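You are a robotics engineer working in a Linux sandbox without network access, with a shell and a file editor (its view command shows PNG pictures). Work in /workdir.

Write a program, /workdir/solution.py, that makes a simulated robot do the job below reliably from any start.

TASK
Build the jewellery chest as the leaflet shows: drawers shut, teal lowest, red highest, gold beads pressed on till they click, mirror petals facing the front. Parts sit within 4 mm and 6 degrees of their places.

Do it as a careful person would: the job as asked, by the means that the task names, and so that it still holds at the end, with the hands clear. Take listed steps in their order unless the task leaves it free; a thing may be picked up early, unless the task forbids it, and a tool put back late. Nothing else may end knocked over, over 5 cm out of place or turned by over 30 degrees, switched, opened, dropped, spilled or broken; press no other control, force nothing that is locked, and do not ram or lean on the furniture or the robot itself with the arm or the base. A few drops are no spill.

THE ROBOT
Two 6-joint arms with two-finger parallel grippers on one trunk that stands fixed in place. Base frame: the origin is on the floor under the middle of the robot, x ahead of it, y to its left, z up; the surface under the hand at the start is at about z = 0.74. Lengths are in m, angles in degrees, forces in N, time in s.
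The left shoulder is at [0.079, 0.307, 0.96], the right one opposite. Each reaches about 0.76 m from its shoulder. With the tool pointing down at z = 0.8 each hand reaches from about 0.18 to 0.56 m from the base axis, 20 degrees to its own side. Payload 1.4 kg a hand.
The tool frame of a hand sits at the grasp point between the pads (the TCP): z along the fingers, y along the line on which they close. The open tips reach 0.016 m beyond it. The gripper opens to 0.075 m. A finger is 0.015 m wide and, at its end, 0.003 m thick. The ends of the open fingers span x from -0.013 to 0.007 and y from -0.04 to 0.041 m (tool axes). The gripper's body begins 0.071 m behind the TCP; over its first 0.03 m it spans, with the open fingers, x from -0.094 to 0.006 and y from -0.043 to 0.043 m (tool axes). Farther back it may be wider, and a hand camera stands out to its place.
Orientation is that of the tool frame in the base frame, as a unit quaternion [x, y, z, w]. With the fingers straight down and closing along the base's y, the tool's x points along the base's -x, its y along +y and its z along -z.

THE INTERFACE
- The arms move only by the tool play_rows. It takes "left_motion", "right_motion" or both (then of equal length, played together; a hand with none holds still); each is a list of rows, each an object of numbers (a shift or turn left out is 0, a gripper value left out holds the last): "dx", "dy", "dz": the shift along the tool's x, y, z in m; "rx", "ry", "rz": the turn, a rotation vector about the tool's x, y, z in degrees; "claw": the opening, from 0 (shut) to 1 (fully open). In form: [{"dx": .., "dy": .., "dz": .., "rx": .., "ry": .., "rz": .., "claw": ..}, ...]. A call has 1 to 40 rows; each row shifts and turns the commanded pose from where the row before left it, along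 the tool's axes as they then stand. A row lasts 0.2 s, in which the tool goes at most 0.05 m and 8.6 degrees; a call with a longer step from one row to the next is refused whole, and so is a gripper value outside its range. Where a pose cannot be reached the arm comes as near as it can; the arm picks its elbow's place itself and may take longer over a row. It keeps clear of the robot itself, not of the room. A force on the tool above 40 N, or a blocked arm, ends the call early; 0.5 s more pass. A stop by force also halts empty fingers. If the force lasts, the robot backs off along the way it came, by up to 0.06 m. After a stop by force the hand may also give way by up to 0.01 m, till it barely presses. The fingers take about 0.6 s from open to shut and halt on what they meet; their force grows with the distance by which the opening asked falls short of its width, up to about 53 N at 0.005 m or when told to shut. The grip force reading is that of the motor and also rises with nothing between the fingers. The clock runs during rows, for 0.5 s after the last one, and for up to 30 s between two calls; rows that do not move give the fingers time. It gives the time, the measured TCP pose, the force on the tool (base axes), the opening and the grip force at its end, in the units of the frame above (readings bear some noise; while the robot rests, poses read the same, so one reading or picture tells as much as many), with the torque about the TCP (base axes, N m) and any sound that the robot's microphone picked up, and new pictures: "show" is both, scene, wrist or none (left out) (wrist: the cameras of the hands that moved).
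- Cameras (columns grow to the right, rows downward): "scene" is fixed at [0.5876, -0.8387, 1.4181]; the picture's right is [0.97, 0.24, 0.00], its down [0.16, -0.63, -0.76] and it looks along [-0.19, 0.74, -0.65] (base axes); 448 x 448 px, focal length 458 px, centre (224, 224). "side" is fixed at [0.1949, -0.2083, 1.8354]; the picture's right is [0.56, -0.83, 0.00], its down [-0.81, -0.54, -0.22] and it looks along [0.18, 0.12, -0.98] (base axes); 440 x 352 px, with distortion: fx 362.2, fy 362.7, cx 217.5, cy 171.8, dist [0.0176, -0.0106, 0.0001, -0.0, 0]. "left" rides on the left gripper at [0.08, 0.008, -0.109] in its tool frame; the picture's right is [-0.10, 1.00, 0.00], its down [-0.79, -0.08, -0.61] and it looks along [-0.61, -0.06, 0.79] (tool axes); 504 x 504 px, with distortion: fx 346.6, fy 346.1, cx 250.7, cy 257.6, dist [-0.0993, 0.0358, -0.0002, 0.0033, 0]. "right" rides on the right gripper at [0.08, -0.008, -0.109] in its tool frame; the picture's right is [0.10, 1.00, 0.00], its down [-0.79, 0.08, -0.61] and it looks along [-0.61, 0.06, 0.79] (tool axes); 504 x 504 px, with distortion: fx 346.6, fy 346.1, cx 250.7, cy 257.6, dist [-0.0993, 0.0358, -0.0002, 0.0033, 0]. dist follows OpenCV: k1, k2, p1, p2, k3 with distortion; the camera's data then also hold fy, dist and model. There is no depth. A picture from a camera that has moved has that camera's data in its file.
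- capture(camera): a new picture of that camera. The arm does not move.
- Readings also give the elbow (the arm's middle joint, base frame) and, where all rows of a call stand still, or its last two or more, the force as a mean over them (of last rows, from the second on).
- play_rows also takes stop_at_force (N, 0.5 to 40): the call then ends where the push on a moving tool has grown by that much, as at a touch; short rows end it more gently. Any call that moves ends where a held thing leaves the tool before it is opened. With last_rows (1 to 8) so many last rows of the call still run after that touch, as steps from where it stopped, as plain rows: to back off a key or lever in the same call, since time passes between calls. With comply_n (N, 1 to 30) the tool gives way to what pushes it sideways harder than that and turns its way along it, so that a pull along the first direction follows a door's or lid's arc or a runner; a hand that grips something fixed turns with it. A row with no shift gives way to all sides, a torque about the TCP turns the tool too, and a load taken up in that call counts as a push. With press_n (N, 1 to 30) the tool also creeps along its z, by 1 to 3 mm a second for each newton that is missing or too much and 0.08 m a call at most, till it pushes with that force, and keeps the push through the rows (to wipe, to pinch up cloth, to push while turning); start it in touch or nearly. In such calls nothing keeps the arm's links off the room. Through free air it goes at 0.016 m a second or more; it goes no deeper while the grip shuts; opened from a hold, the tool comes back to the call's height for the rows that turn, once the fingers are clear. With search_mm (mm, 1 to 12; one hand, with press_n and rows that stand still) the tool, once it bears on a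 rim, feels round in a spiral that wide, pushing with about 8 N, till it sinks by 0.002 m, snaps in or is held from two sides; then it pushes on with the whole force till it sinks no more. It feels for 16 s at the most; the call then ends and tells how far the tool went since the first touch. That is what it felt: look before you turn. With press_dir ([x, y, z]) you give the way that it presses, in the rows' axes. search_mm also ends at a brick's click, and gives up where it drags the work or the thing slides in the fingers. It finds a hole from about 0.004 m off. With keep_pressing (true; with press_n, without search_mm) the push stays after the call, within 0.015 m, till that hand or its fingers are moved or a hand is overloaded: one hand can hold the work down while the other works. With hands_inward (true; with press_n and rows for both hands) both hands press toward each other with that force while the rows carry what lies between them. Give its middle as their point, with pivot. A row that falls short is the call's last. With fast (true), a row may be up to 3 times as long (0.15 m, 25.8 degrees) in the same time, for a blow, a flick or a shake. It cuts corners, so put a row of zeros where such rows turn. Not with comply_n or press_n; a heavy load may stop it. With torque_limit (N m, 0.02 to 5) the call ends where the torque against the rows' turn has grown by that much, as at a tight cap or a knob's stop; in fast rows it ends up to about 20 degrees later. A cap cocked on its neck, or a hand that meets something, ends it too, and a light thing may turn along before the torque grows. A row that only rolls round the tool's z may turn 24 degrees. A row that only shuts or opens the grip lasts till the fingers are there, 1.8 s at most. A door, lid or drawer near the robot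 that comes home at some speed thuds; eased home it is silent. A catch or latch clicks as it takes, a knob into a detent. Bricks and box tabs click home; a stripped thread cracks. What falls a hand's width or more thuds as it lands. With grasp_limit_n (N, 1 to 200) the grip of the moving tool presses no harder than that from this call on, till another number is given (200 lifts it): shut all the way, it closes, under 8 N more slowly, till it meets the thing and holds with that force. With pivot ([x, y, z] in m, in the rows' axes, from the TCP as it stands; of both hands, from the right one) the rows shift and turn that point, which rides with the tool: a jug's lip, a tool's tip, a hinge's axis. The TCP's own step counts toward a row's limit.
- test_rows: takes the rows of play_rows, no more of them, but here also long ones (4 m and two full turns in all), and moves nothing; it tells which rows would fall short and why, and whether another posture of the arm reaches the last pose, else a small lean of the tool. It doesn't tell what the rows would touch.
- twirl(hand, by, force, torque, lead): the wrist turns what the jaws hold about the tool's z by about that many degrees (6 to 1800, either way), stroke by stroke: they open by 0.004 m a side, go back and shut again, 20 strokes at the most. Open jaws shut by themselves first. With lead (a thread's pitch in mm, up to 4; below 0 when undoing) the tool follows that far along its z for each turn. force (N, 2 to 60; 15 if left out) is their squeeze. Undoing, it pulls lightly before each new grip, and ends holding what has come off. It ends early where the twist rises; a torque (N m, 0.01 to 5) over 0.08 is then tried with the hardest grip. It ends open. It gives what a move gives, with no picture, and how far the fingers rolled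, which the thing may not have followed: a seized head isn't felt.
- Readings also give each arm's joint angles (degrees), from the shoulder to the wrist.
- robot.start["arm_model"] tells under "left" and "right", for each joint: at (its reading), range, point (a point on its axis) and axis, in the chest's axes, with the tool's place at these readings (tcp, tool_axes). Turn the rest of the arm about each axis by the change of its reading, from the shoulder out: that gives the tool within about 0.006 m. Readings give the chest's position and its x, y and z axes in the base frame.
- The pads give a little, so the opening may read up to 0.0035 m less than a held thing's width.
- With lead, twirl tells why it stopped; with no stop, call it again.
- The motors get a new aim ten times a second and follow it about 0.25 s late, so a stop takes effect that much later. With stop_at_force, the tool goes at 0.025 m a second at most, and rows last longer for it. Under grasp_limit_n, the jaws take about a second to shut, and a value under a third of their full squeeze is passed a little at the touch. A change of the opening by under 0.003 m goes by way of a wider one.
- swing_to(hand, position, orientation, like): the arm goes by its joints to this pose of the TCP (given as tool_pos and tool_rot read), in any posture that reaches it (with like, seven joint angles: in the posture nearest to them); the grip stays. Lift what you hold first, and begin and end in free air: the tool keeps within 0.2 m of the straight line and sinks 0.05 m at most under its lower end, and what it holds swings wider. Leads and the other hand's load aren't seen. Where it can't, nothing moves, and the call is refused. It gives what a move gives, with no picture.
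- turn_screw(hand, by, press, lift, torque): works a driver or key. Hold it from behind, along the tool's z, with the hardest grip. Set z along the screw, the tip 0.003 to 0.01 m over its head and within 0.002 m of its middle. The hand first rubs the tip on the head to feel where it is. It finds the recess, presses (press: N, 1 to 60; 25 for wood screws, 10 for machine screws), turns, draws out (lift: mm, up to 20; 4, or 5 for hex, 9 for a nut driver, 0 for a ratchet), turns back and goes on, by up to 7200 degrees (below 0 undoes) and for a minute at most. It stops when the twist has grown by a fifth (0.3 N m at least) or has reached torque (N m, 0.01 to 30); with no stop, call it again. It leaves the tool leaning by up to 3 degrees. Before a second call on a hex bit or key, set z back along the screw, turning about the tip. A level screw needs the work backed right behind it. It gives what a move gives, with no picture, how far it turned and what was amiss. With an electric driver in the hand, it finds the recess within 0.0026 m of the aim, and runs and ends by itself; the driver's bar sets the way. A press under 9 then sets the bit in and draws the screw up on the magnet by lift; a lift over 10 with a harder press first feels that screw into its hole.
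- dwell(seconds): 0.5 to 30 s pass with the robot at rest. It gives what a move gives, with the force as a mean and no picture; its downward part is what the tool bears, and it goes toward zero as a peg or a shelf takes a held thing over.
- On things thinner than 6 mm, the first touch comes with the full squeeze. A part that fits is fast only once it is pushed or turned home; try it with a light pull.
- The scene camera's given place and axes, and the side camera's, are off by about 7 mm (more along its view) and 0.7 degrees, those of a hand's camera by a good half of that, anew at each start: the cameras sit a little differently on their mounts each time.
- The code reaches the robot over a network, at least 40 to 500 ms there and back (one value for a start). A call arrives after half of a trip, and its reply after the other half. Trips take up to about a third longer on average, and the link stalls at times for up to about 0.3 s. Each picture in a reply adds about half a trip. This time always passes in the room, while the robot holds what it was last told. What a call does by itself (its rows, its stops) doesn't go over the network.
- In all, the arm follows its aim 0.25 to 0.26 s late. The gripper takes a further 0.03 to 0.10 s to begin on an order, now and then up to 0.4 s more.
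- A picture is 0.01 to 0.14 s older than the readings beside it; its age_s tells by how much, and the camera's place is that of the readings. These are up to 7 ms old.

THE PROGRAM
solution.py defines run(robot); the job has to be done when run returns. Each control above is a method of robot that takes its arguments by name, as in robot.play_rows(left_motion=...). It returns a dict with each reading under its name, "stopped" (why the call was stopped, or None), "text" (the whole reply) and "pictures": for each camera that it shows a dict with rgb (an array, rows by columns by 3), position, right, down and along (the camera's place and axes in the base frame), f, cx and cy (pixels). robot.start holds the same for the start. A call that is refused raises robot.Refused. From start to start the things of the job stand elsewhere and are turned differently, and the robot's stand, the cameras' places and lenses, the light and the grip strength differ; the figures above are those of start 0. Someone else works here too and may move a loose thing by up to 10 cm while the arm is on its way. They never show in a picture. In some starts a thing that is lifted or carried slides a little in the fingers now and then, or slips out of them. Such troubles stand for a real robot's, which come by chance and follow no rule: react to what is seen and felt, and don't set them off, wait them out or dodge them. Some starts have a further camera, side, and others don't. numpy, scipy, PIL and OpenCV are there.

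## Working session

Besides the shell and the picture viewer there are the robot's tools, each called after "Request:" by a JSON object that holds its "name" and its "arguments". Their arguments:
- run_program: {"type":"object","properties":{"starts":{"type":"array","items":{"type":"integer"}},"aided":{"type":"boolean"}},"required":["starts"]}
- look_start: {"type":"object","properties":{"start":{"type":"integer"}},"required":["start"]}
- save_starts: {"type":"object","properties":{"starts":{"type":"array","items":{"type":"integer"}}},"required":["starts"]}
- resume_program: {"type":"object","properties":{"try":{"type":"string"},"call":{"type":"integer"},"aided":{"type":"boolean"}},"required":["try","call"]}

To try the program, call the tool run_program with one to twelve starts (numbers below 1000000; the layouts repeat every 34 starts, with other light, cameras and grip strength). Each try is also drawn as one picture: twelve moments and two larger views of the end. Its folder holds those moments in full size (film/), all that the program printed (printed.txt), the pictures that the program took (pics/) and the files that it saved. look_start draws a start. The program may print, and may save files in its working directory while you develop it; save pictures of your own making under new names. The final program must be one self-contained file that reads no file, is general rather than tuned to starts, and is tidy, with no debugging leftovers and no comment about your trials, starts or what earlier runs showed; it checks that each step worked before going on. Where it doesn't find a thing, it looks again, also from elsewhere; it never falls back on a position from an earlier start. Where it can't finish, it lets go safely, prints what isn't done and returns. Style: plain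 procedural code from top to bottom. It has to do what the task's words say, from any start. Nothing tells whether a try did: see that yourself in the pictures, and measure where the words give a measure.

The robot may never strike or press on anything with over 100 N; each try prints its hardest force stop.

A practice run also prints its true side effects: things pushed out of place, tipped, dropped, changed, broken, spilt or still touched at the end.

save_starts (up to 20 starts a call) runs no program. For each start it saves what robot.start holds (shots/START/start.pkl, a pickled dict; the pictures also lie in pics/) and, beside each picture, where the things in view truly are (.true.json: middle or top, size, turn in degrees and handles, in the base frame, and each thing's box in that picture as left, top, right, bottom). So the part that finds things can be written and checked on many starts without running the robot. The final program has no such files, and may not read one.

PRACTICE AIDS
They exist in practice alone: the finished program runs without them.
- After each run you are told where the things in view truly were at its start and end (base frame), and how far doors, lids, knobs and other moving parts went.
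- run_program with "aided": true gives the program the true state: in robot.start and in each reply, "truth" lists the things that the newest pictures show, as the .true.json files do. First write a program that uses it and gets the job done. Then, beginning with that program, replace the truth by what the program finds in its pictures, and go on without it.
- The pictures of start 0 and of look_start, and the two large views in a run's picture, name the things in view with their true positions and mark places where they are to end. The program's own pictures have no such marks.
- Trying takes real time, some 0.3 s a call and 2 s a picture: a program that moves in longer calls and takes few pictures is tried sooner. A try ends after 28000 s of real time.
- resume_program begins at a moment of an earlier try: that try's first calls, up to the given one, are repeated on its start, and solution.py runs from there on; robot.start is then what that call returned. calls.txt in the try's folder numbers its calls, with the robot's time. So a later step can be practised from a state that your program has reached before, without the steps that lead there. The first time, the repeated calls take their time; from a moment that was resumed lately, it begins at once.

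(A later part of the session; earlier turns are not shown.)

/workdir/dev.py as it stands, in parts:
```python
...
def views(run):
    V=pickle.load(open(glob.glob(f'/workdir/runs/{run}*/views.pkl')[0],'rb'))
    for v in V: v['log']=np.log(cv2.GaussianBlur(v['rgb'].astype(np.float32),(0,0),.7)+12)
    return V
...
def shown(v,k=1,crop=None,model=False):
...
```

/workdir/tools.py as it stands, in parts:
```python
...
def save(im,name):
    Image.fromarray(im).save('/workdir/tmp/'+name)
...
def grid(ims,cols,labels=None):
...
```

Request:
{"name": "run_program", "arguments": {"starts": [103,40,109,44]}}

```text
start 103: the program ran to its end; ended at 1120 s after 433 calls; force stops 0; side effects: none; picture: runs/035_start103/film.png
truly, at the start (base frame, m): chest side panel middle [0.48, 0.032, 0.816], turned 0.0 degrees; chest side panel middle [0.48, 0.09, 0.816], turned 0.0 degrees; chest back panel middle [0.48, 0.151, 0.816], turned 0.0 degrees; marble chest top middle [0.372, 0.259, 0.759], turned -20.0 degrees; teal chest drawer middle [0.353, -0.265, 0.765], turned -90.0 degrees; purple chest drawer middle [0.483, -0.265, 0.765], turned -90.0 degrees; red chest drawer middle [0.483, -0.395, 0.765], turned -90.0 degrees; tall crest petal middle [0.341, 0.034, 0.791], turned 0.0 degrees; short crest petal middle [0.34, 0.092, 0.779], turned 0.0 degrees; short crest petal middle [0.34, 0.15, 0.779], turned 0.0 degrees; gold drawer bead middle [0.345, -0.365, 0.755], turned -90.0 degrees; gold drawer bead middle [0.345, -0.415, 0.755], turned -90.0 degrees; gold drawer bead middle [0.345, -0.465, 0.755], turned -90.0 degrees; grey project board middle [0.405, -0.1, 0.753], turned -90.0 degrees; marble chest plinth middle [0.453, -0.1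, 0.759], turned -90.0 degrees
truly, at the end (base frame, m): chest side panel middle [0.456, -0.06, 0.82], turned 1.0 degrees; chest side panel middle [0.456, -0.14, 0.82], turned -180.0 degrees; chest back panel middle [0.491, -0.1, 0.82], turned -90.0 degrees; marble chest top middle [0.457, -0.1, 0.889], turned -89.0 degrees; teal chest drawer middle [0.443, -0.101, 0.787], turned -89.0 degrees; purple chest drawer middle [0.407, -0.101, 0.821], turned -90.0 degrees; red chest drawer middle [0.483, -0.395, 0.765], turned -90.0 degrees; tall crest petal middle [0.341, 0.034, 0.791], turned 0.0 degrees; short crest petal middle [0.34, 0.092, 0.779], turned 0.0 degrees; short crest petal middle [0.34, 0.15, 0.779], turned 0.0 degrees; gold drawer bead middle [0.345, -0.365, 0.755], turned -90.0 degrees; gold drawer bead middle [0.345, -0.415, 0.755], turned -90.0 degrees; gold drawer bead middle [0.345, -0.465, 0.755], turned -90.0 degrees
Not done: purple drawer, red drawer, first bead, second bead, third bead, first short petal, second short petal, tall petal

start 40: the program ran to its end; ended at 1393 s after 588 calls; force stops 0; side effects: none; picture: runs/035_start40/film.png
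truly, at the start (base frame, m): chest side panel middle [0.48, -0.018, 0.816], turned 0.0 degrees; chest side panel middle [0.48, 0.04, 0.816], turned 0.0 degrees; chest back panel middle [0.48, 0.101, 0.816], turned 0.0 degrees; marble chest top middle [0.381, 0.193, 0.759], turned 46.0 degrees; teal chest drawer middle [0.353, -0.315, 0.765], turned -90.0 degrees; purple chest drawer middle [0.483, -0.315, 0.765], turned -90.0 degrees; red chest drawer middle [0.483, -0.445, 0.765], turned -90.0 degrees; tall crest petal middle [0.341, -0.016, 0.791], turned 0.0 degrees; short crest petal middle [0.34, 0.042, 0.779], turned 0.0 degrees; short crest petal middle [0.34, 0.1, 0.779], turned 0.0 degrees; gold drawer bead middle [0.345, -0.415, 0.755], turned -90.0 degrees; gold drawer bead middle [0.345, -0.465, 0.755], turned -90.0 degrees; gold drawer bead middle [0.35, -0.534, 0.755], turned 66.0 degrees; grey project board middle [0.405, -0.15, 0.753], turned -90.0 degrees; marble chest plinth middle [0.453, -0.15, 0.759], turned -90.0 degrees; chest leaflet middle [0.725, -0.208, 0.873], turned -90.0 degrees
truly, at the end (base frame, m): chest side panel middle [0.456, -0.109, 0.82], turned 0.0 degrees; chest side panel middle [0.456, -0.19, 0.82], turned 180.0 degrees; chest back panel middle [0.491, -0.149, 0.82], turned 90.0 degrees; marble chest top middle [0.457, -0.149, 0.889], turned -91.0 degrees; teal chest drawer middle [0.445, -0.149, 0.787], turned -90.0 degrees; purple chest drawer middle [0.445, -0.15, 0.823], turned -90.0 degrees; red chest drawer middle [0.445, -0.15, 0.859], turned -90.0 degrees; tall crest petal middle [0.473, -0.15, 0.929], turned -91.0 degrees; short crest petal middle [0.473, -0.186, 0.917], turned -90.0 degrees; short crest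 petal middle [0.474, -0.113, 0.917], turned -91.0 degrees; gold drawer bead middle [0.405, -0.149, 0.787], turned 90.0 degrees; gold drawer bead middle [0.405, -0.15, 0.823], turned -90.0 degrees; gold drawer bead middle [0.405, -0.15, 0.859], turned 90.0 degrees
The chest is built.

start 109: the program ran to its end; ended at 1115 s after 501 calls; force stops 0; side effects: none; picture: runs/035_start109/film.png
truly, at the start (base frame, m): chest side panel middle [0.53, 0.081, 0.816], turned 0.0 degrees; chest side panel middle [0.53, 0.139, 0.816], turned 0.0 degrees; chest back panel middle [0.53, 0.201, 0.816], turned 0.0 degrees; marble chest top middle [0.431, 0.351, 0.759], turned -119.0 degrees; teal chest drawer middle [0.403, -0.215, 0.765], turned -90.0 degrees; purple chest drawer middle [0.533, -0.215, 0.765], turned -90.0 degrees; red chest drawer middle [0.533, -0.345, 0.765], turned -90.0 degrees; tall crest petal middle [0.391, 0.084, 0.791], turned 0.0 degrees; short crest petal middle [0.39, 0.142, 0.779], turned 0.0 degrees; short crest petal middle [0.39, 0.2, 0.779], turned 0.0 degrees; gold drawer bead middle [0.407, -0.305, 0.755], turned -28.0 degrees; gold drawer bead middle [0.395, -0.365, 0.755], turned -90.0 degrees; gold drawer bead middle [0.395, -0.415, 0.755], turned -90.0 degrees; grey project board middle [0.455, -0.05, 0.753], turned -90.0 degrees; marble chest plinth middle [0.503, -0.05, 0.759], turned -90.0 degrees
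truly, at the end (base frame, m): chest side panel middle [0.506, -0.01, 0.82], turned 0.0 degrees; chest side panel middle [0.506, -0.091, 0.82], turned 180.0 degrees; chest back panel middle [0.541, -0.051, 0.82], turned 90.0 degrees; marble chest top middle [0.507, -0.051, 0.889], turned -90.0 degrees; purple chest drawer middle [0.495, -0.051, 0.823], turned -90.0 degrees; red chest drawer middle [0.495, -0.051, 0.859], turned -90.0 degrees; tall crest petal middle [0.523, -0.052, 0.929], turned -90.0 degrees; short crest petal middle [0.523, -0.087, 0.917], turned -90.0 degrees; short crest petal middle [0.523, -0.014, 0.917], turned -90.0 degrees; gold drawer bead middle [0.455, -0.051, 0.823], turned 90.0 degrees; gold drawer bead middle [0.455, -0.051, 0.859], turned 90.0 degrees
The chest is built.

start 44: the program ran to its end; ended at 1284 s after 550 calls; force stops 0; side effects: none; picture: runs/035_start44/film.png
truly, at the start (base frame, m): chest side panel middle [0.58, 0.131, 0.816], turned 0.0 degrees; chest side panel middle [0.58, 0.189, 0.816], turned 0.0 degrees; chest back panel middle [0.58, 0.251, 0.816], turned 0.0 degrees; marble chest top middle [0.545, 0.364, 0.759], turned -104.0 degrees; teal chest drawer middle [0.453, -0.165, 0.765], turned -90.0 degrees; purple chest drawer middle [0.583, -0.165, 0.765], turned -90.0 degrees; red chest drawer middle [0.583, -0.295, 0.765], turned -90.0 degrees; tall crest petal middle [0.441, 0.134, 0.791], turned 0.0 degrees; short crest petal middle [0.44, 0.192, 0.779], turned 0.0 degrees; short crest petal middle [0.44, 0.25, 0.779], turned 0.0 degrees; gold drawer bead middle [0.445, -0.265, 0.755], turned -90.0 degrees; gold drawer bead middle [0.455, -0.309, 0.755], turned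 -70.0 degrees; gold drawer bead middle [0.445, -0.365, 0.755], turned -90.0 degrees; grey project board middle [0.505, 0.0, 0.753], turned -90.0 degrees; marble chest plinth middle [0.553, 0.0, 0.759], turned -90.0 degrees
truly, at the end (base frame, m): chest side panel middle [0.556, 0.04, 0.82], turned 0.0 degrees; chest side panel middle [0.556, -0.04, 0.82], turned -180.0 degrees; chest back panel middle [0.591, 0.0, 0.82], turned -90.0 degrees; marble chest top middle [0.557, 0.0, 0.889], turned -90.0 degrees; teal chest drawer middle [0.545, 0.0, 0.787], turned -90.0 degrees; purple chest drawer middle [0.545, 0.001, 0.823], turned -90.0 degrees; red chest drawer middle [0.545, 0.0, 0.859], turned -90.0 degrees; tall crest petal middle [0.573, -0.001, 0.929], turned -89.0 degrees; short crest petal middle [0.573, -0.036, 0.917], turned -88.0 degrees; short crest petal middle [0.573, 0.036, 0.917], turned -89.0 degrees; gold drawer bead middle [0.505, 0.0, 0.787], turned 90.0 degrees; gold drawer bead middle [0.505, 0.001, 0.823], turned -90.0 degrees; gold drawer bead middle [0.504, -0.001, 0.859], turned 90.0 degrees
The chest is built.
```

```bash
cd /workdir; W=150 ./lg 035_start103 "===== purple" 120 | grep -v "  push"; grep -h '!!' runs/035*/log.txt | cut -c1-200 | sort | uniq -c | sort -rn | head -20
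```

```text
740 ===== purple drawer
740 plan purple drawer 1.2s [('right', 13, -38, 33, 0.8, 0.0, -0.6, 3)]
740 > pick purple drawer
 752 look#50 r  [-1.5 1.1 -0.8 0 -0.2 -0.1]
 752 fit 50 purple [0.8 0.3 0.1 -0.1 1.1 0.6] 0.89
  756 claw right 0.00 -> 1.80
758 > put purple drawer T[-36.5 0 58 0 0 0]
 774 > take_aim purple drawer T[-36.5 0 58 0 0 0]
  774 look#51 r  [-1.9 0.8 -0.7 0.1 0.1 0.2]
  774 fit 51 plinth [0 -0.8 -0.1 0 0 -0.3] 0.89
  781 look#52 l  [1.6 1.1 0.3 0 0.1 0.1]
  781 fit 52 plinth [1.3 0.4 0.1 0 0 0.3] 0.81
  781 fit 51 52 purple [-2.9 -0.1 -0.2 0.2 -1.5 0.6] 0.74
 784 > peck purple drawer T[-36.5 0 58 0 0 0] arr
  787 stroke r [12.8 -0.6 0.3 0.1 0.2 0]  tip [12.7 -0.6 0.2]
  787 pecked [-53.8 -0.5 1.1 0.1 0.2 0]
 787 > drive purple drawer T[-36.5 0 58 0 0 0]
  787 shove 18.82
  794 claw right 23.80 -> 24.10
796 > seat purple drawer T[-36.5 0 58 0 0 0]
 796 look#53 l  [1.2 1.3 0.1 -0.1 0.1 0.1]
 796 fit 53 plinth [1.2 0.5 0.2 0 0 0.1] 0.79
 796 fit 53 purple [-0.2 0.2 -4.4 0.7 -5.7 -0.9] 0.75
 796 inspect 36.20 [-36.2 0.2 -4.4 0.7 -5.7 -0.9]
 796 > press purple drawer
  822 !! None ["left hand out of reach, approached as far as the arm can: row 2 (row 2: the arm would meet the robot's body; short by 0.003 m and 0.0 
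 822 < press False 
822 < seat False cpu 4.0
822 > find purple drawer
 836 look#54 r  [0.1 -0.2 0.6 -0.1 0 0]
 836 fit 54 purple [1 -1.4 -0.2 -0.9 -0.3 0.1] 0.85
836 plan purple drawer 1.1s [('left', 13, -38, 33, 0.8, 0.0, -0.6, 3)]
836 > pick purple drawer
 854 look#55 l  [-1.1 -1.4 0.3 0 0.1 0]
 854 fit 55 purple [0.7 0.1 -0.5 0.2 1.2 0.3] 0.74
  863 claw left 0.00 -> 2.00
866 > put purple drawer T[-36.5 0 58 0 0 0]
 888 > take_aim purple drawer T[-36.5 0 58 0 0 0]
  888 look#56 l  [-1.3 -1 -0.6 0 -0.1 -0.1]
  888 fit 56 plinth [-0.3 -0.7 0 0 0 -0.1] 0.88
  895 look#57 r  [0.9 -0.6 0.5 -0.1 0 -0.1]
  895 fit 57 plinth [0.4 -0.4 0 0 0 -0.2] 0.93
  895 fit 56 57 purple [-5.9 0.3 0.5 0 -0.1 0.2] 0.77
 907 > peck purple drawer T[-36.5 0 58 0 0 0] arr
  909 stroke l [12.9 -0.2 -0.3 0 0.5 0.1]  tip [12.6 -0.1 -0.7]
  909 pecked [-54 -0.3 0.5 0 0.5 0.1]
 909 > drive purple drawer T[-36.5 0 58 0 0 0]
  909 shove 18.99
  919 claw left 24.00 -> 24.20
921 > seat purple drawer T[-36.5 0 58 0 0 0]
 931 look#58 l  [0.7 1.4 0.5 0.2 0.1 0.1]
 931 fit 58 plinth [0.4 0.6 0.1 0 0 0.2] 0.76
 931 fit 58 purple [1.8 0.3 -6.5 0.1 -7.7 -0.2] 0.64
 939 look#59 r  [-0.4 -0.9 -0.6 0 -0.2 0]
 939 fit 59 plinth [0.6 -0.7 0.1 0 0 -0.1] 0.87
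 939 fit 59 purple [0.6 -0.2 -4.7 0.3 -7.1 -0.1] 0.77
 939 inspect 38.64 [-38.6 -0.2 -4.7 0.3 -7.1 -0.1]
 939 > press purple drawer
  954 look#60 l  [-1.3 -1 -0.6 0 0.1 -0.1]
  960 shove 46.64
 979 look#61 l  [0.9 1 0.6 0 0 0.1]
 979 fit 61 plinth [0.7 0.2 0.1 -0.1 0 0.3] 0.80
 979 fit 61 purple [5.4 -0.1 0.2 0 0.6 0] 0.25
 986 look#62 r  [-0.6 -0.7 -0.5 0 -0.1 -0.1]
 986 fit 62 plinth [0.7 -0.5 0.1 0 0 0.3] 0.81
 986 fit 62 purple [6.6 0 0.3 -0.6 0.6 0.5] 0.32
 986 inspect None [-1 0 0 0 0 0]
986 < seat False cpu 17.7
986 > find purple drawer
 996 look#63 r  [-0.2 0.8 0.3 0 0.1 0.2]
 996 fit 63 purple [3.8 -2.3 0.2 0 0.3 0.1] 0.32
 1006 look#64 l  [1 0.8 1 0 0 0.2]
 1006 fit 64 purple [-0.6 -0.5 0 0.1 -0.1 0.7] 0.22
 1016 look#65 r  [-0.2 0.4 -0.1 -0.1 0 0]
 1016 fit 65 purple [3.1 -2.1 0.4 0.1 0.2 1.6] 0.30
 1022 look#66 r  [-0.5 1.4 -0.3 0.1 -0.3 0.3]
 1022 fit 66 purple [4.8 -1.7 0.9 0.2 1.6 -0.2] 0.40
 1028 look#67 r  [-0.2 -0.3 0 0 0 0.1]
 1028 fit 67 purple [0 0 0 0 0 0] 0.00
 1037 look#68 l  [1.2 0.9 0.5 0 0 0]
 1037 fit 68 purple [3.1 -0.4 0.2 0 0.4 -0.2] 0.23
 1046 look#69 r  [-0.8 0.5 -0.1 0 -0.1 -0.2]
 1046 fit 69 purple [2.8 0.9 0.5 0 0 -0.2] 0.54
 1054 look#70 l  [0 0.4 -0.4 0 0 0.1]
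 1054 fit 70 purple [3.4 0.1 0.5 -1 0.1 1.9] 0.36
 1062 look#71 r  [-0.3 0.5 -0.3 0 0 -0.2]
 1062 fit 71 purple [0 0 0 0 0 0] 0.00
 1069 look#72 l  [-0.3 0.6 0.3 0 -0.1 0.1]
 1069 fit 72 purple [0 0 0 0 0 0] 0.00
 1069 fit 72 purple [0.7 0.5 0.2 0.5 0 -1.4] 0.00
 1077 look#73 r  [-0.6 1.9 -0.7 -0.1 0 0.2]
 1077 fit 73 purple [0 0 0 0 0 0] 0.00
 1086 look#74 l  [-1 0.3 -0.6 0.1 -0.1 0.1]
 1086 fit 74 purple [0 0 0 0 0 0] 0.00
 1093 look#75 r  [0.1 2.5 -0.3 -0.1 0.1 0.2]
 1093 fit 75 purple [0 0 0 0 0 0] 0.00
 1100 look#76 l  [-1 0.4 0.5 0.2 -0.1 0.2]
 1100 fit 76 purple [0 0 0 0 0 0] 0.00
 1100 fit 76 purple [1.5 0.9 0.2 0 0.7 -1.3] 0.03
 1108 look#77 r  [-0.6 1.2 -0.3 0.1 0.1 0.1]
 1108 fit 77 purple [0 0 0 0 0 0] 0.00
 1116 look#78 l  [-0.4 -0.5 0.2 0.1 0 0.2]
 1116 fit 78 purple [0 0 0 0 0 0] 0.00
 1116 fit 78 purple [0.6 0.5 0.1 0 0.2 -0.6] 0.00
1116 < find False cpu 26.7
      1  557 !! None ['left hand out of reach, approached as far as the arm can: row 18 (row 18: joint 6 at its end (1 is at the shoulder); short by 0.008 m and 1.0 degrees)'] [6.6 -54.6 8.9 53.7 4.8 115.4] [
      1   993 !! None ['heard: snap']
      1   927 !! None ['heard: snap']
      1   912 !! None ['heard: snap']
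      1   885 !! None ['heard: snap']
      1   825 !! None ['heard: snap']
      1   822 !! None ["left hand out of reach, approached as far as the arm can: row 2 (row 2: the arm would meet the robot's body; short by 0.003 m and 0.0 degrees)"] [-72.8 39.7 17.8 -5.2 62.6 -47.2] [-19.
      1   805 !! None ['heard: snap']
      1   752 !! None ['heard: snap']
      1   446 !! None ['left hand out of reach, approached as far as the arm can: row 5 (row 5: joint 4 at its end (1 is at the shoulder); short by 0.024 m and 8.0 degrees)'] [20.5 -23.5 -34.4 87.3 -22.3 14.1
      1   440 !! None ["left hand out of reach, approached as far as the arm can: row 11 (row 11: the arm can't take that pose from this posture; short by 0.019 m and 4.0 degrees)"] [-163.2 -14 -33.2 221.3 25
      1   1007 !! None ['heard: snap']
      1    1172 !! None ['heard: snap']
```

```bash
cd /workdir; cat > sm <<'EOF'
#!/bin/bash
# sm RUN : per-job times and mishaps
for d in /workdir/runs/$1*; do echo "## $(basename $d)"; python3 - $d <<'PY'
import sys,re
L=open(sys.argv[1]+'/log.txt').read().split('\n'); out=[]; cur=None
for l in L:
    p=l.split()
    if len(p)<2: continue
    if p[1]=='=====':
        cur=[' '.join(p[2:])[:9].replace(' ','_'),int(p[0]),{}]; out.append(cur)
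    elif cur:
        k=None
        if p[1]=='<': k='!'+p[2]
        elif p[1]=='travel': k='!travel'
        elif p[1]=='>' and p[2] in('take_aim','rub','press','find','set_down','hand_over','steady'): k=p[2][:4]
        elif p[1]=='stroke' and 'tip' in l: k='pk'
        elif p[1]=='!!': k='snap' if 'snap' in l else 'SHORT' if 'short by' in l else 'THUD' if 'thud' in l else 'STOP'
        if k: cur[2][k]=cur[2].get(k,0)+1
    t=p[0]
for c,n in zip(out,out[1:]+[[0,int(t)]]):
    d={k:v for k,v in c[2].items() if not(k in('take','pk','snap') and v==1)}
    print(' %s:%d%s'%(c[0],n[1]-c[1],'('+' '.join(k+(str(v) if v>1 else '') for k,v in d.items())+')' if d else ''),end='')
print()
PY
done
EOF
chmod +x sm; ./sm 035
```

```text
## 035_start103
 first_sid:72 second_si:96(hand pk2 rub2) back_pane:167(hand2 pk4 rub4) top:177(!pick find hand3) teal_draw:158(hand !travel !put pres) purple_dr:376(take2 pk2 pres2 SHORT !press !seat2 find2 !find)
## 035_start109
 first_sid:52 second_si:100(hand rub) back_pane:80(pk2 rub2) top:102(hand) teal_draw:113(pres) purple_dr:104(rub pres) red_drawe:91(pres) first_bea:55 second_be:87(stea) third_bea:84(stea) first_sho:62 second_sh:55 tall_peta:60
## 035_start40
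 first_sid:53 second_si:122(hand take2 rub) back_pane:71(rub) top:169(hand3) teal_draw:172(hand SHORT !travel !put pres) purple_dr:103(pres) red_drawe:110(pres) first_bea:61 second_be:162(stea2 pres) third_bea:99(stea) first_sho:58 second_sh:55 tall_peta:76(pk3 rub2)
## 035_start44
 first_sid:52 second_si:107(hand rub) back_pane:134(hand2 rub) top:113(hand SHORT2 !travel2 rub) teal_draw:103(pres) purple_dr:100(pres) red_drawe:87(pres) first_bea:47 second_be:106(stea) third_bea:96(stea) first_sho:133(hand2) second_sh:61 tall_peta:67
```

```bash
cd /workdir; W=150 ./lg 035_start103 "^ *954 look" 24; W=260 ./lg 035_start44 "===== top" 30 | grep -v "push"; W=260 ./lg 035_start40 "===== teal" 34 | grep -v "push\|fit"; W=150 ./lg 035_start103 "===== teal" 30 | grep -v "push\|fit"
```

```text
  954 look#60 l  [-1.3 -1 -0.6 0 0.1 -0.1]
  960 shove 46.64
  961   push [1.4 -1.1 -0.4 0.1 0.2 -0.4] lead [4.9 0.7 -2.6 0.6 0 0.1] F [-1.4, 1.5, 1.2]
  962   push [1.9 -2.1 -2.1 0.2 0.4 -1.1] lead [9.3 2.4 -0.8 0.5 -0.3 1] F [-3.3, 2.9, 2.7]
  963   push [2.9 -2.3 -2.2 0.2 0.5 -1.1] lead [10.3 3.4 0.1 0.4 -0.6 1.4] F [-3.7, 0.7, 1.8]
  964   push [3.1 -2.3 -1.9 0.2 0.5 -1.1] lead [11 4.4 0.6 0.3 -0.8 1.9] F [-4.1, 1.0, 1.7]
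 979 look#61 l  [0.9 1 0.6 0 0 0.1]
 979 fit 61 plinth [0.7 0.2 0.1 -0.1 0 0.3] 0.80
 979 fit 61 purple [5.4 -0.1 0.2 0 0.6 0] 0.25
 986 look#62 r  [-0.6 -0.7 -0.5 0 -0.1 -0.1]
 986 fit 62 plinth [0.7 -0.5 0.1 0 0 0.3] 0.81
 986 fit 62 purple [6.6 0 0.3 -0.6 0.6 0.5] 0.32
 986 inspect None [-1 0 0 0 0 0]
986 < seat False cpu 17.7
986 > find purple drawer
 996 look#63 r  [-0.2 0.8 0.3 0 0.1 0.2]
 996 fit 63 purple [3.8 -2.3 0.2 0 0.3 0.1] 0.32
 1006 look#64 l  [1 0.8 1 0 0 0.2]
 1006 fit 64 purple [-0.6 -0.5 0 0.1 -0.1 0.7] 0.22
 1016 look#65 r  [-0.2 0.4 -0.1 -0.1 0 0]
 1016 fit 65 purple [3.1 -2.1 0.4 0.1 0.2 1.6] 0.30
 1022 look#66 r  [-0.5 1.4 -0.3 0.1 -0.3 0.3]
 1022 fit 66 purple [4.8 -1.7 0.9 0.2 1.6 -0.2] 0.40
 1028 look#67 r  [-0.2 -0.3 0 0 0 0.1]
360 ===== top
360 plan top 0.9s [('left', 18, -4, 29, 0.0, 0.3, -1.0, 18), ('right', -37, 1, 6, 1.0, -0.3, 0.0, 11)]
360 > pick top
 373 look#30 l  [1.4 -1.4 0.3 0.1 0.1 -0.2]
 373 fit 30 top [0.8 0.2 0.2 -0.4 -0.9 -0.3] 0.92
  378 claw left 0.00 -> 17.50
380 > hand_over top
 396 look#31 r  [-0.9 -1.3 -0.7 0.2 -0.2 0.1]
 396 fit 31 top [1.4 0.4 -1.2 -0.1 -0.8 -0.9] 0.93
 403 look#32 r  [0.3 -0.8 1.9 0.2 0.1 -0.1]
 403 fit 32 top [-1.5 -0.1 0.8 -0.1 0.2 0.2] 0.97
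  408 claw right 0.00 -> 9.60
  410 claw left 39.50 -> 39.80
412 > put top T[2.5 0 130.5 0 0 0]
 434 > take_aim top T[2.5 0 130.5 0 0 0]
  434 look#33 r  [1 -0.5 -0.7 0 -0.3 0.1]
  434 fit 33 plinth [0.9 0.6 -0.1 -0.1 0.1 -0.2] 0.90
  440 !! None ["left hand out of reach, approached as far as the arm can: row 11 (row 11: the arm can't take that pose from this posture; short by 0.019 m and 4.0 degrees)"] [-163.2 -14 -33.2 221.3 25 -171.4] [53.2 58 0.7 -57.6 -70.6 -87.7]
  440 travel FAILED left
  446 !! None ['left hand out of reach, approached as far as the arm can: row 5 (row 5: joint 4 at its end (1 is at the shoulder); short by 0.024 m and 8.0 degrees)'] [20.5 -23.5 -34.4 87.3 -22.3 14.1] [53.3 58 0.7 -57.5 -70.6 -87.7]
  446 travel FAILED left
  452 look#34 l  [-0.4 1.2 0.9 0.1 -0.2 0.2]
  452 fit 34 plinth [0 0.6 -0.1 0.1 0 0.1] 0.89
  452 fit 33 34 top [-0.1 1.7 0.3 -0.2 0 -0.6] 0.79
 460 > peck top T[2.5 0 130.5 0 0 0] arr
  462 stroke r [-0.8 -0.9 -3.3 0.7 -0.9 -0.6]  tip [-0.8 -1.2 -2.7]
  462 > rub right [0 0 -1] -3
  465 pecked [-1.1 -1.2 1 0.6 -1 -0.4]
 465 > drive top T[2.5 0 130.5 0 0 0]
  465 shove 3.03
486 ===== teal drawer
486 plan teal drawer 3.6s [('right', 24, -38, 36, -0.3, 0.0, -1.0, 3), ('left', -18, 5, 25, 0.3, -0.5, -0.8, 6)]
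486 > pick teal drawer
 498 look#39 r  [1.1 1.4 -0.1 -0.2 -0.3 0.2]
  507 claw right 0.00 -> 2.00
509 > hand_over teal drawer
 527 look#40 l  [-1.7 -1.3 0.7 0 -0.2 0]
 538 look#41 l  [-1.6 -1.8 0 0 -0.3 -0.2]
  542 claw left 0.00 -> 4.80
  544 claw right 24.00 -> 24.00
546 > put teal drawer T[-36.5 0 22 0 0 0]
 557 !! None ['left hand out of reach, approached as far as the arm can: row 18 (row 18: joint 6 at its end (1 is at the shoulder); short by 0.008 m and 1.0 degrees)'] [6.6 -54.6 8.9 53.7 4.8 115.4] [-19.2 -15 -1 75.5 -0.1 1.1]
 557 travel FAILED left
557 < put False 
557 plan teal drawer 0.2s [('left', -18, 5, 25, 0.3, -0.5, -0.8, 4)]
557 > put teal drawer T[-36.5 0 22 0 0 0]
 576 > take_aim teal drawer T[-36.5 0 22 0 0 0]
  576 look#42 l  [-0.3 -0.8 -0.3 0 0.2 -0.1]
  583 look#43 r  [0.3 -0.9 -0.4 0.1 0.2 -0.2]
 592 > peck teal drawer T[-36.5 0 22 0 0 0] arr
  594 stroke l [13.3 -0.8 0.9 -0.1 0 -0.5]  tip [13.3 -1.6 1]
  594 pecked [-53.2 -1.1 1.7 -0.1 0 -0.5]
 594 > drive teal drawer T[-36.5 0 22 0 0 0]
  594 shove 18.23
582 ===== teal drawer
582 plan teal drawer 2.7s [('right', 25, -38, 36, -0.4, 0.0, -0.9, 3), ('left', 13, 38, 33, 0.8, 0.0, -0.6, 3)]
582 > pick teal drawer
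 593 look#42 r  [0.5 0.9 0.1 -0.2 -0.2 0.1]
  602 claw right 0.00 -> 1.80
604 > hand_over teal drawer
 613 look#43 l  [2.1 3.9 0.5 -0.1 0.1 0]
 624 look#44 l  [-1.5 2.8 3 0.4 0.1 0.2]
  629 claw left 0.00 -> 1.90
  631 claw right 23.80 -> 24.20
634 > put teal drawer T[-36.5 0 22 0 0 0]
 637 travel FAILED left
637 < put False cpu 4.7
637 plan teal drawer 0.2s [('left', 14, 38, 33, 0.8, 0.0, -0.6, 1)]
637 > put teal drawer T[-36.5 0 22 0 0 0]
 657 > take_aim teal drawer T[-36.5 0 22 0 0 0]
  657 look#45 l  [-1.6 -0.9 -0.8 0 -0.1 -0.2]
  664 look#46 r  [0.1 -0.8 0.3 0 0 -0.2]
 672 > peck teal drawer T[-36.5 0 22 0 0 0] arr
  674 stroke l [15.2 0.1 -0.2 0 0.3 0.2]  tip [15.2 0.3 -0.4]
  674 pecked [-51.3 0.1 0.6 0 0.3 0.2]
 674 > drive teal drawer T[-36.5 0 22 0 0 0]
  674 shove 16.32
```

```bash
cd /workdir; python - <<'EOF'
exec(open('/workdir/dev.py').read())
V=views('035_start103')
save(grid([shown(V[53],1),shown(V[59],1),shown(V[60],1,model=True),shown(V[61],1)],4),'a.png')
EOF
```

```text
(no output)
```

View /workdir/tmp/a.png

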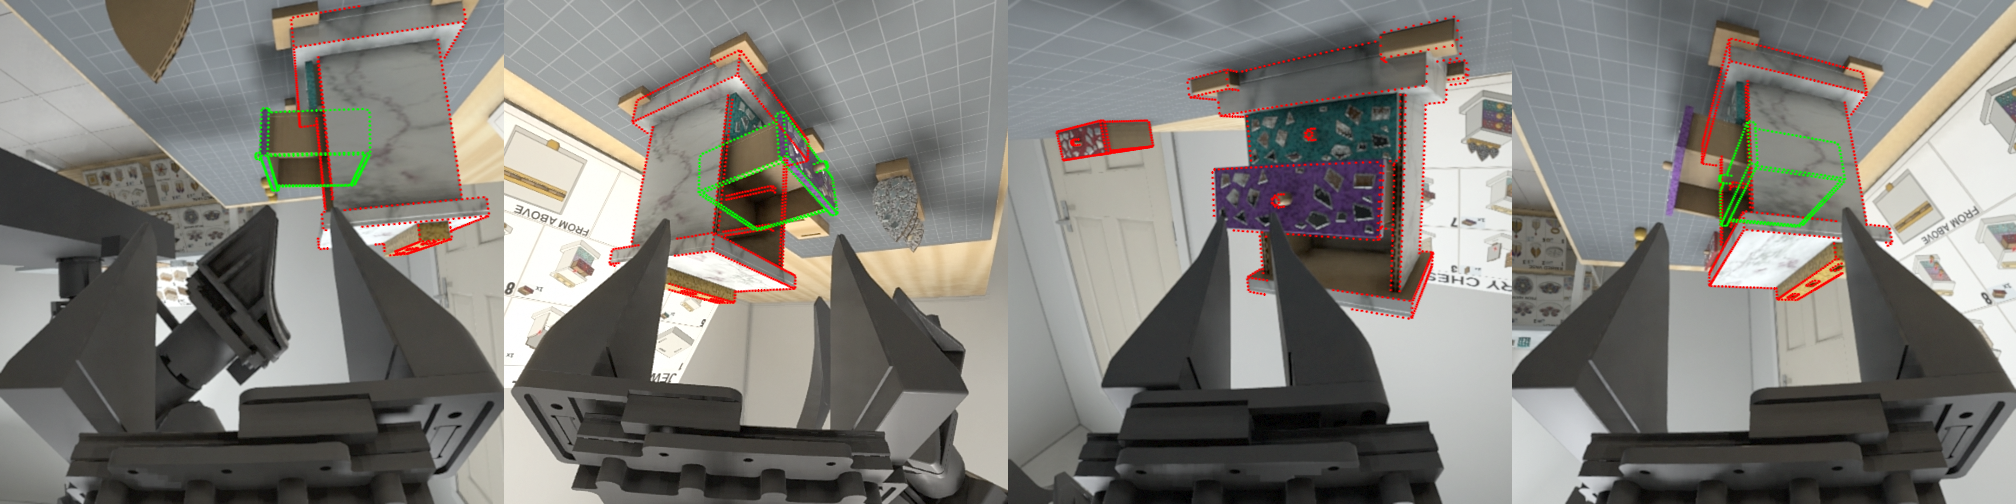

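```bash
cd /workdir; W=150 ./lg 035_start40 "===== second bead" 64 | grep -v "look#\|claw" | tail -52; W=150 ./lg 035_start103 "===== back" 75 | grep -v "push\|claw" | tail -52
```

```text
932 > pick second bead
 952 fit 63 bead [0.8 0.1 -0.1 0 0 0] 0.98
960 > put second bead T[-49 0 74.5 -11.8 -89.4 11.8]
 977 > take_aim second bead T[-49 0 74.5 -11.8 -89.4 11.8]
  977 fit 64 purple [1.6 0.2 0.2 0.1 0 0.2] 0.97
  983 fit 65 purple [2.1 -0.8 0.4 0 0 0.6] 0.92
  983 fit 64 65 bead [-1.3 0 -0.3 0 0 0] 0.83
 985 > peck second bead T[-49 0 74.5 -11.8 -89.4 11.8] arr
  987 stroke r [6.3 0.6 1.1 0.3 -0.2 -0.2]  tip [6.3 0.6 1.1]
  987 pecked [-3.2 0.6 1.1 0.3 -0.2 -0.2]
 987 > drive second bead T[-49 0 74.5 -11.8 -89.4 11.8]
  987 > steady left
   999 shove 25.00
   1000   push [-1.5 -0.6 -4.8 0 0.5 0.1] lead [-0.2 0.1 -8 0.5 0.1 0.1] F [-1.0, 0.0, 0.9]
   1000   push [-1.2 -1 -11 0.2 0.7 0.2] lead [0.1 0.8 -6.7 0.4 -0.3 0.1] F [0.2, 0.1, 0.2]
   1001   push [-0.8 -2.4 -14.2 -0.1 0.2 0] lead [0 2.7 -9.8 0.5 -0.1 0.1] F [-2.9, 2.1, 0.8]
   1002   push [0.7 -1.7 -13.8 -0.3 -0.1 0.2] lead [-1.3 2.9 -13.4 0.8 0.1 0] F [0.0, -0.6, 0.7]
   1003   push [1.5 -1.4 -14.5 -0.7 -0.3 0] lead [-2.4 3.4 -15.9 1.3 0.3 0.1] F [-0.3, 0.4, 1.5]
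   1004   push [1 -2.9 -14.7 -1.3 -0.7 -0.4] lead [-2.7 5.6 -19.8 2.2 0.9 0.5] F [2.2, -0.5, 3.6]
   1005   push [0.8 -2.7 -15.2 -1.5 -0.8 -0.6] lead [-3 6.7 -23.1 2.9 1.3 0.8] F [-0.7, 0.9, 3.6]
   1005   push [0.4 -3.4 -15.6 -1.5 -0.7 -0.6] lead [-3.2 8.7 -26.7 3.5 1.5 1] F [-3.5, 2.0, 2.9]
   1006   push [0.6 -3.2 -15.7 -1.4 -0.7 -0.4] lead [-3.7 9.9 -28 4 1.8 1] F [-0.1, 0.7, 3.9]
  1006 shove 8.93
  1007 !! None ['heard: snap']
  1007   push [1.3 -0.7 -0.5 -0.3 0.3 0.2] lead [7.2 2.8 1.2 0.5 -0.7 0.1] F [-0.9, -0.3, 0.3]
1015 > seat second bead T[-49 0 74.5 -11.8 -89.4 11.8]
 1027 fit 66 plinth [0.8 -0.4 0 0 0 -0.2] 0.91
 1027 fit 66 bead [1.9 -0.7 -0.5 0 0 0] 0.84
 1027 inspect 2.56 [-2.6 -0.7 -0.5 0 0 0]
 1027 > press second bead
  1054 > steady right
   1063 shove 25.00
   1064   push [-1.3 -0.9 -7.2 -0.4 0.4 -0.4] lead [0.5 1.2 -4.1 -0.1 0 0.1] F [2.6, 0.1, 0.8]
   1064   push [-0.3 -0.6 -13.2 -0.3 0.1 -0.4] lead [-0.1 1.2 -5.4 0 0.1 0.3] F [-1.3, 0.6, 0.6]
   1065   push [-0.7 0.2 -14.4 -0.1 -0.5 0] lead [0.3 0.6 -10.3 -0.1 0.6 0.1] F [-0.4, -1.7, 3.5]
   1066   push [-0.8 0.4 -14.5 0 -0.6 0] lead [0.5 0.2 -14.9 -0.1 0.9 0.1] F [4.5, 1.0, 7.1]
   1067   push [-0.6 0.1 -14.9 0.1 -0.6 -0.1] lead [0.5 0.3 -18.1 -0.2 1.1 0.2] F [-1.0, -0.6, 6.5]
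   1068   push [-0.4 0.1 -15 0.3 -0.8 -0.1] lead [0.3 0.2 -21.9 -0.5 1.6 0.2] F [0.9, 0.5, 10.0]
   1068   push [-0.5 0.6 -15.3 0.3 -0.8 -0.1] lead [0.4 -0.4 -25.4 -0.6 1.9 0.2] F [0.5, 0.2, 11.3]
  1068 shove 13.56
  1069   push [4.6 0.5 -1.1 0 0 0] lead [2.8 -3.1 0.1 -0.4 0 -0.2] F [-1.2, -0.5, -0.3]
  1070   push [6.4 0.5 -1.6 0.5 0.2 -0.2] lead [5.6 -3.2 1 -0.8 -0.2 0] F [-0.9, 0.8, 0.4]
  1071   push [7.4 -0.7 -2.4 0.8 0.3 -0.5] lead [9.9 -2.1 2.4 -1.4 -0.4 0.4] F [-2.3, 0.1, 1.0]
  1072   push [7.6 -1.2 -3.2 1.2 0.4 -0.9] lead [14.3 -1.1 4.2 -2.1 -0.6 1] F [-3.8, 2.4, 0.9]
  1073   push [8.1 -1.3 -3.1 1.3 0.4 -1] lead [17.5 -0.3 5.3 -2.7 -0.8 1.5] F [-5.8, 2.8, 1.9]
  1073   push [8.4 -1.3 -3 1.5 0.6 -1.1] lead [21.2 0.4 6.5 -3.3 -1.2 1.9] F [-8.0, 3.7, 2.3]
  1074   push [9 -1.4 -2.9 1.6 0.8 -1] lead [24 1.3 7.6 -4 -1.6 2.3] F [-8.0, 1.2, 1.3]
 1094 fit 68 plinth [1.3 0.6 0 -0.2 -0.1 0.2] 0.75
 1094 fit 68 bead [1.2 0 1 0 0 0] 0.98
 1094 inspect -0.16 [0.2 0 1 0 0 0]
1094 ===== third bead
1094 plan third bead 1.9s [('right', 1, 0, 12, -0.3, 0.0, -1.0, 18)]
302 > hand_over back panel
 319 look#24 r  [-0.8 0.3 0.5 0.2 -0.1 0.1]
 319 fit 24 back [-0.3 -0.9 0.4 0 -0.7 0.2] 0.84
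 328 look#25 r  [-1 -0.8 0.1 0.3 0 0.1]
 328 fit 25 back [-0.1 0.1 0 0 0.1 0.2] 0.83
340 > put back panel T[37 0 22 0 0 90]
 354 > take_aim back panel T[37 0 22 0 0 90]
  354 look#26 r  [2.6 -1.3 0.5 0.2 0.1 -0.1]
  354 fit 26 plinth [0.3 -0.1 0.1 -0.1 0.1 0.2] 0.81
  364 look#27 l  [-0.2 0.2 -0.4 0 -0.1 0.1]
  364 fit 27 plinth [-0.8 -0.4 -0.1 0 -0.1 0] 0.78
  364 fit 26 27 back [0.3 2.2 -0.5 0 -0.1 -0.2] 0.89
 375 > peck back panel T[37 0 22 0 0 90] arr
  377 stroke r [-0.3 0.2 -0.5 -0.1 0.4 -0.3]  tip [-1.1 -0.1 -0.5]
  377 > rub right [0 0 -1] -3
  382 stroke r [-0.1 -0.2 -0.6 0 0.7 -0.3]  tip [-1.4 -0.3 -0.6]
  382 > rub right [0 0 -1] -3
  388 stroke r [-0.2 0.4 -0.8 0 0.8 -0.2]  tip [-1.7 0.3 -0.8]
  388 > rub right [0 0 -1] -3
  393 stroke r [0.1 0.6 -0.7 -0.1 0.7 0.1]  tip [-1.2 0.4 -0.7]
  393 > rub right [0 0 -1] -3
  396 pecked [0.8 1.2 1.6 -0.1 0.7 0.1]
 396 > drive back panel T[37 0 22 0 0 90]
  396 shove 3.63
405 > seat back panel T[37 0 22 0 0 90]
 405 look#28 l  [-0.4 -0.2 -0.4 0 -0.1 0.1]
 405 fit 28 plinth [-0.8 -0.4 -0.1 0.1 -0.1 -0.1] 0.81
 405 fit 28 back [0 -0.1 -8.8 -0.2 0 0.2] 0.93
 405 inspect -0.23 [0 -0.1 -0.2 -0.2 0 0.2]
405 ===== top
405 plan top 2.6s [('left', 18, 0, 30, 0.0, -0.0, -1.0, 18), ('right', -35, 32, 6, 0.3, -1.0, 0.0, 11), ('left', -37, -31, 6, 0.9, 0.5, 0.0, 11), ('ri
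405 > pick top
 423 look#29 l  [-0.3 -0.2 0.1 0 0 0]
 423 fit 29 top [0 -1.3 0.1 0.8 0.2 0.3] 0.13
423 < pick False 
423 > find top
 427 look#30 l  [-1.2 -0.7 0.3 0.3 0.1 0]
 427 fit 30 top [-1.9 -2.8 -0.1 0.4 -0.2 0.7] 0.14
 427 fit 30 top [0.1 -0.7 1.5 1.6 -1 0.5] 0.91
427 plan top 3.8s [('left', 18, -30, 28, 0.0, -0.0, -1.0, 18), ('right', -37, -31, 6, 1.0, 0.3, 0.0, 11), ('left', -35, 32, 6, -0.3, -1.0, 0.0, 11), (
427 > pick top
 437 look#31 l  [-0.1 0 0.3 0 0.1 -0.1]
 437 fit 31 top [0.1 0.1 0.6 0.7 -0.1 -0.2] 0.89
444 > hand_over top
 453 look#32 r  [-1.2 -0.2 -1.2 -0.1 -0.2 -0.1]
 453 fit 32 top [2.4 0 -1 -1.4 0 -0.8] 0.90
 462 look#33 r  [0.4 -1.1 -0.9 0.2 0 0.1]
 462 fit 33 top [-0.4 -0.1 0.5 0.3 0.3 -0.1] 0.97
474 > hand_over top
 488 look#34 l  [4.4 0.2 2.5 0.2 0.4 0.2]
 488 fit 34 top [-1 1.9 0.5 0.6 -0.4 -0.5] 0.79
 498 look#35 l  [0.8 -0.1 1.8 0.1 0.4 0]
```

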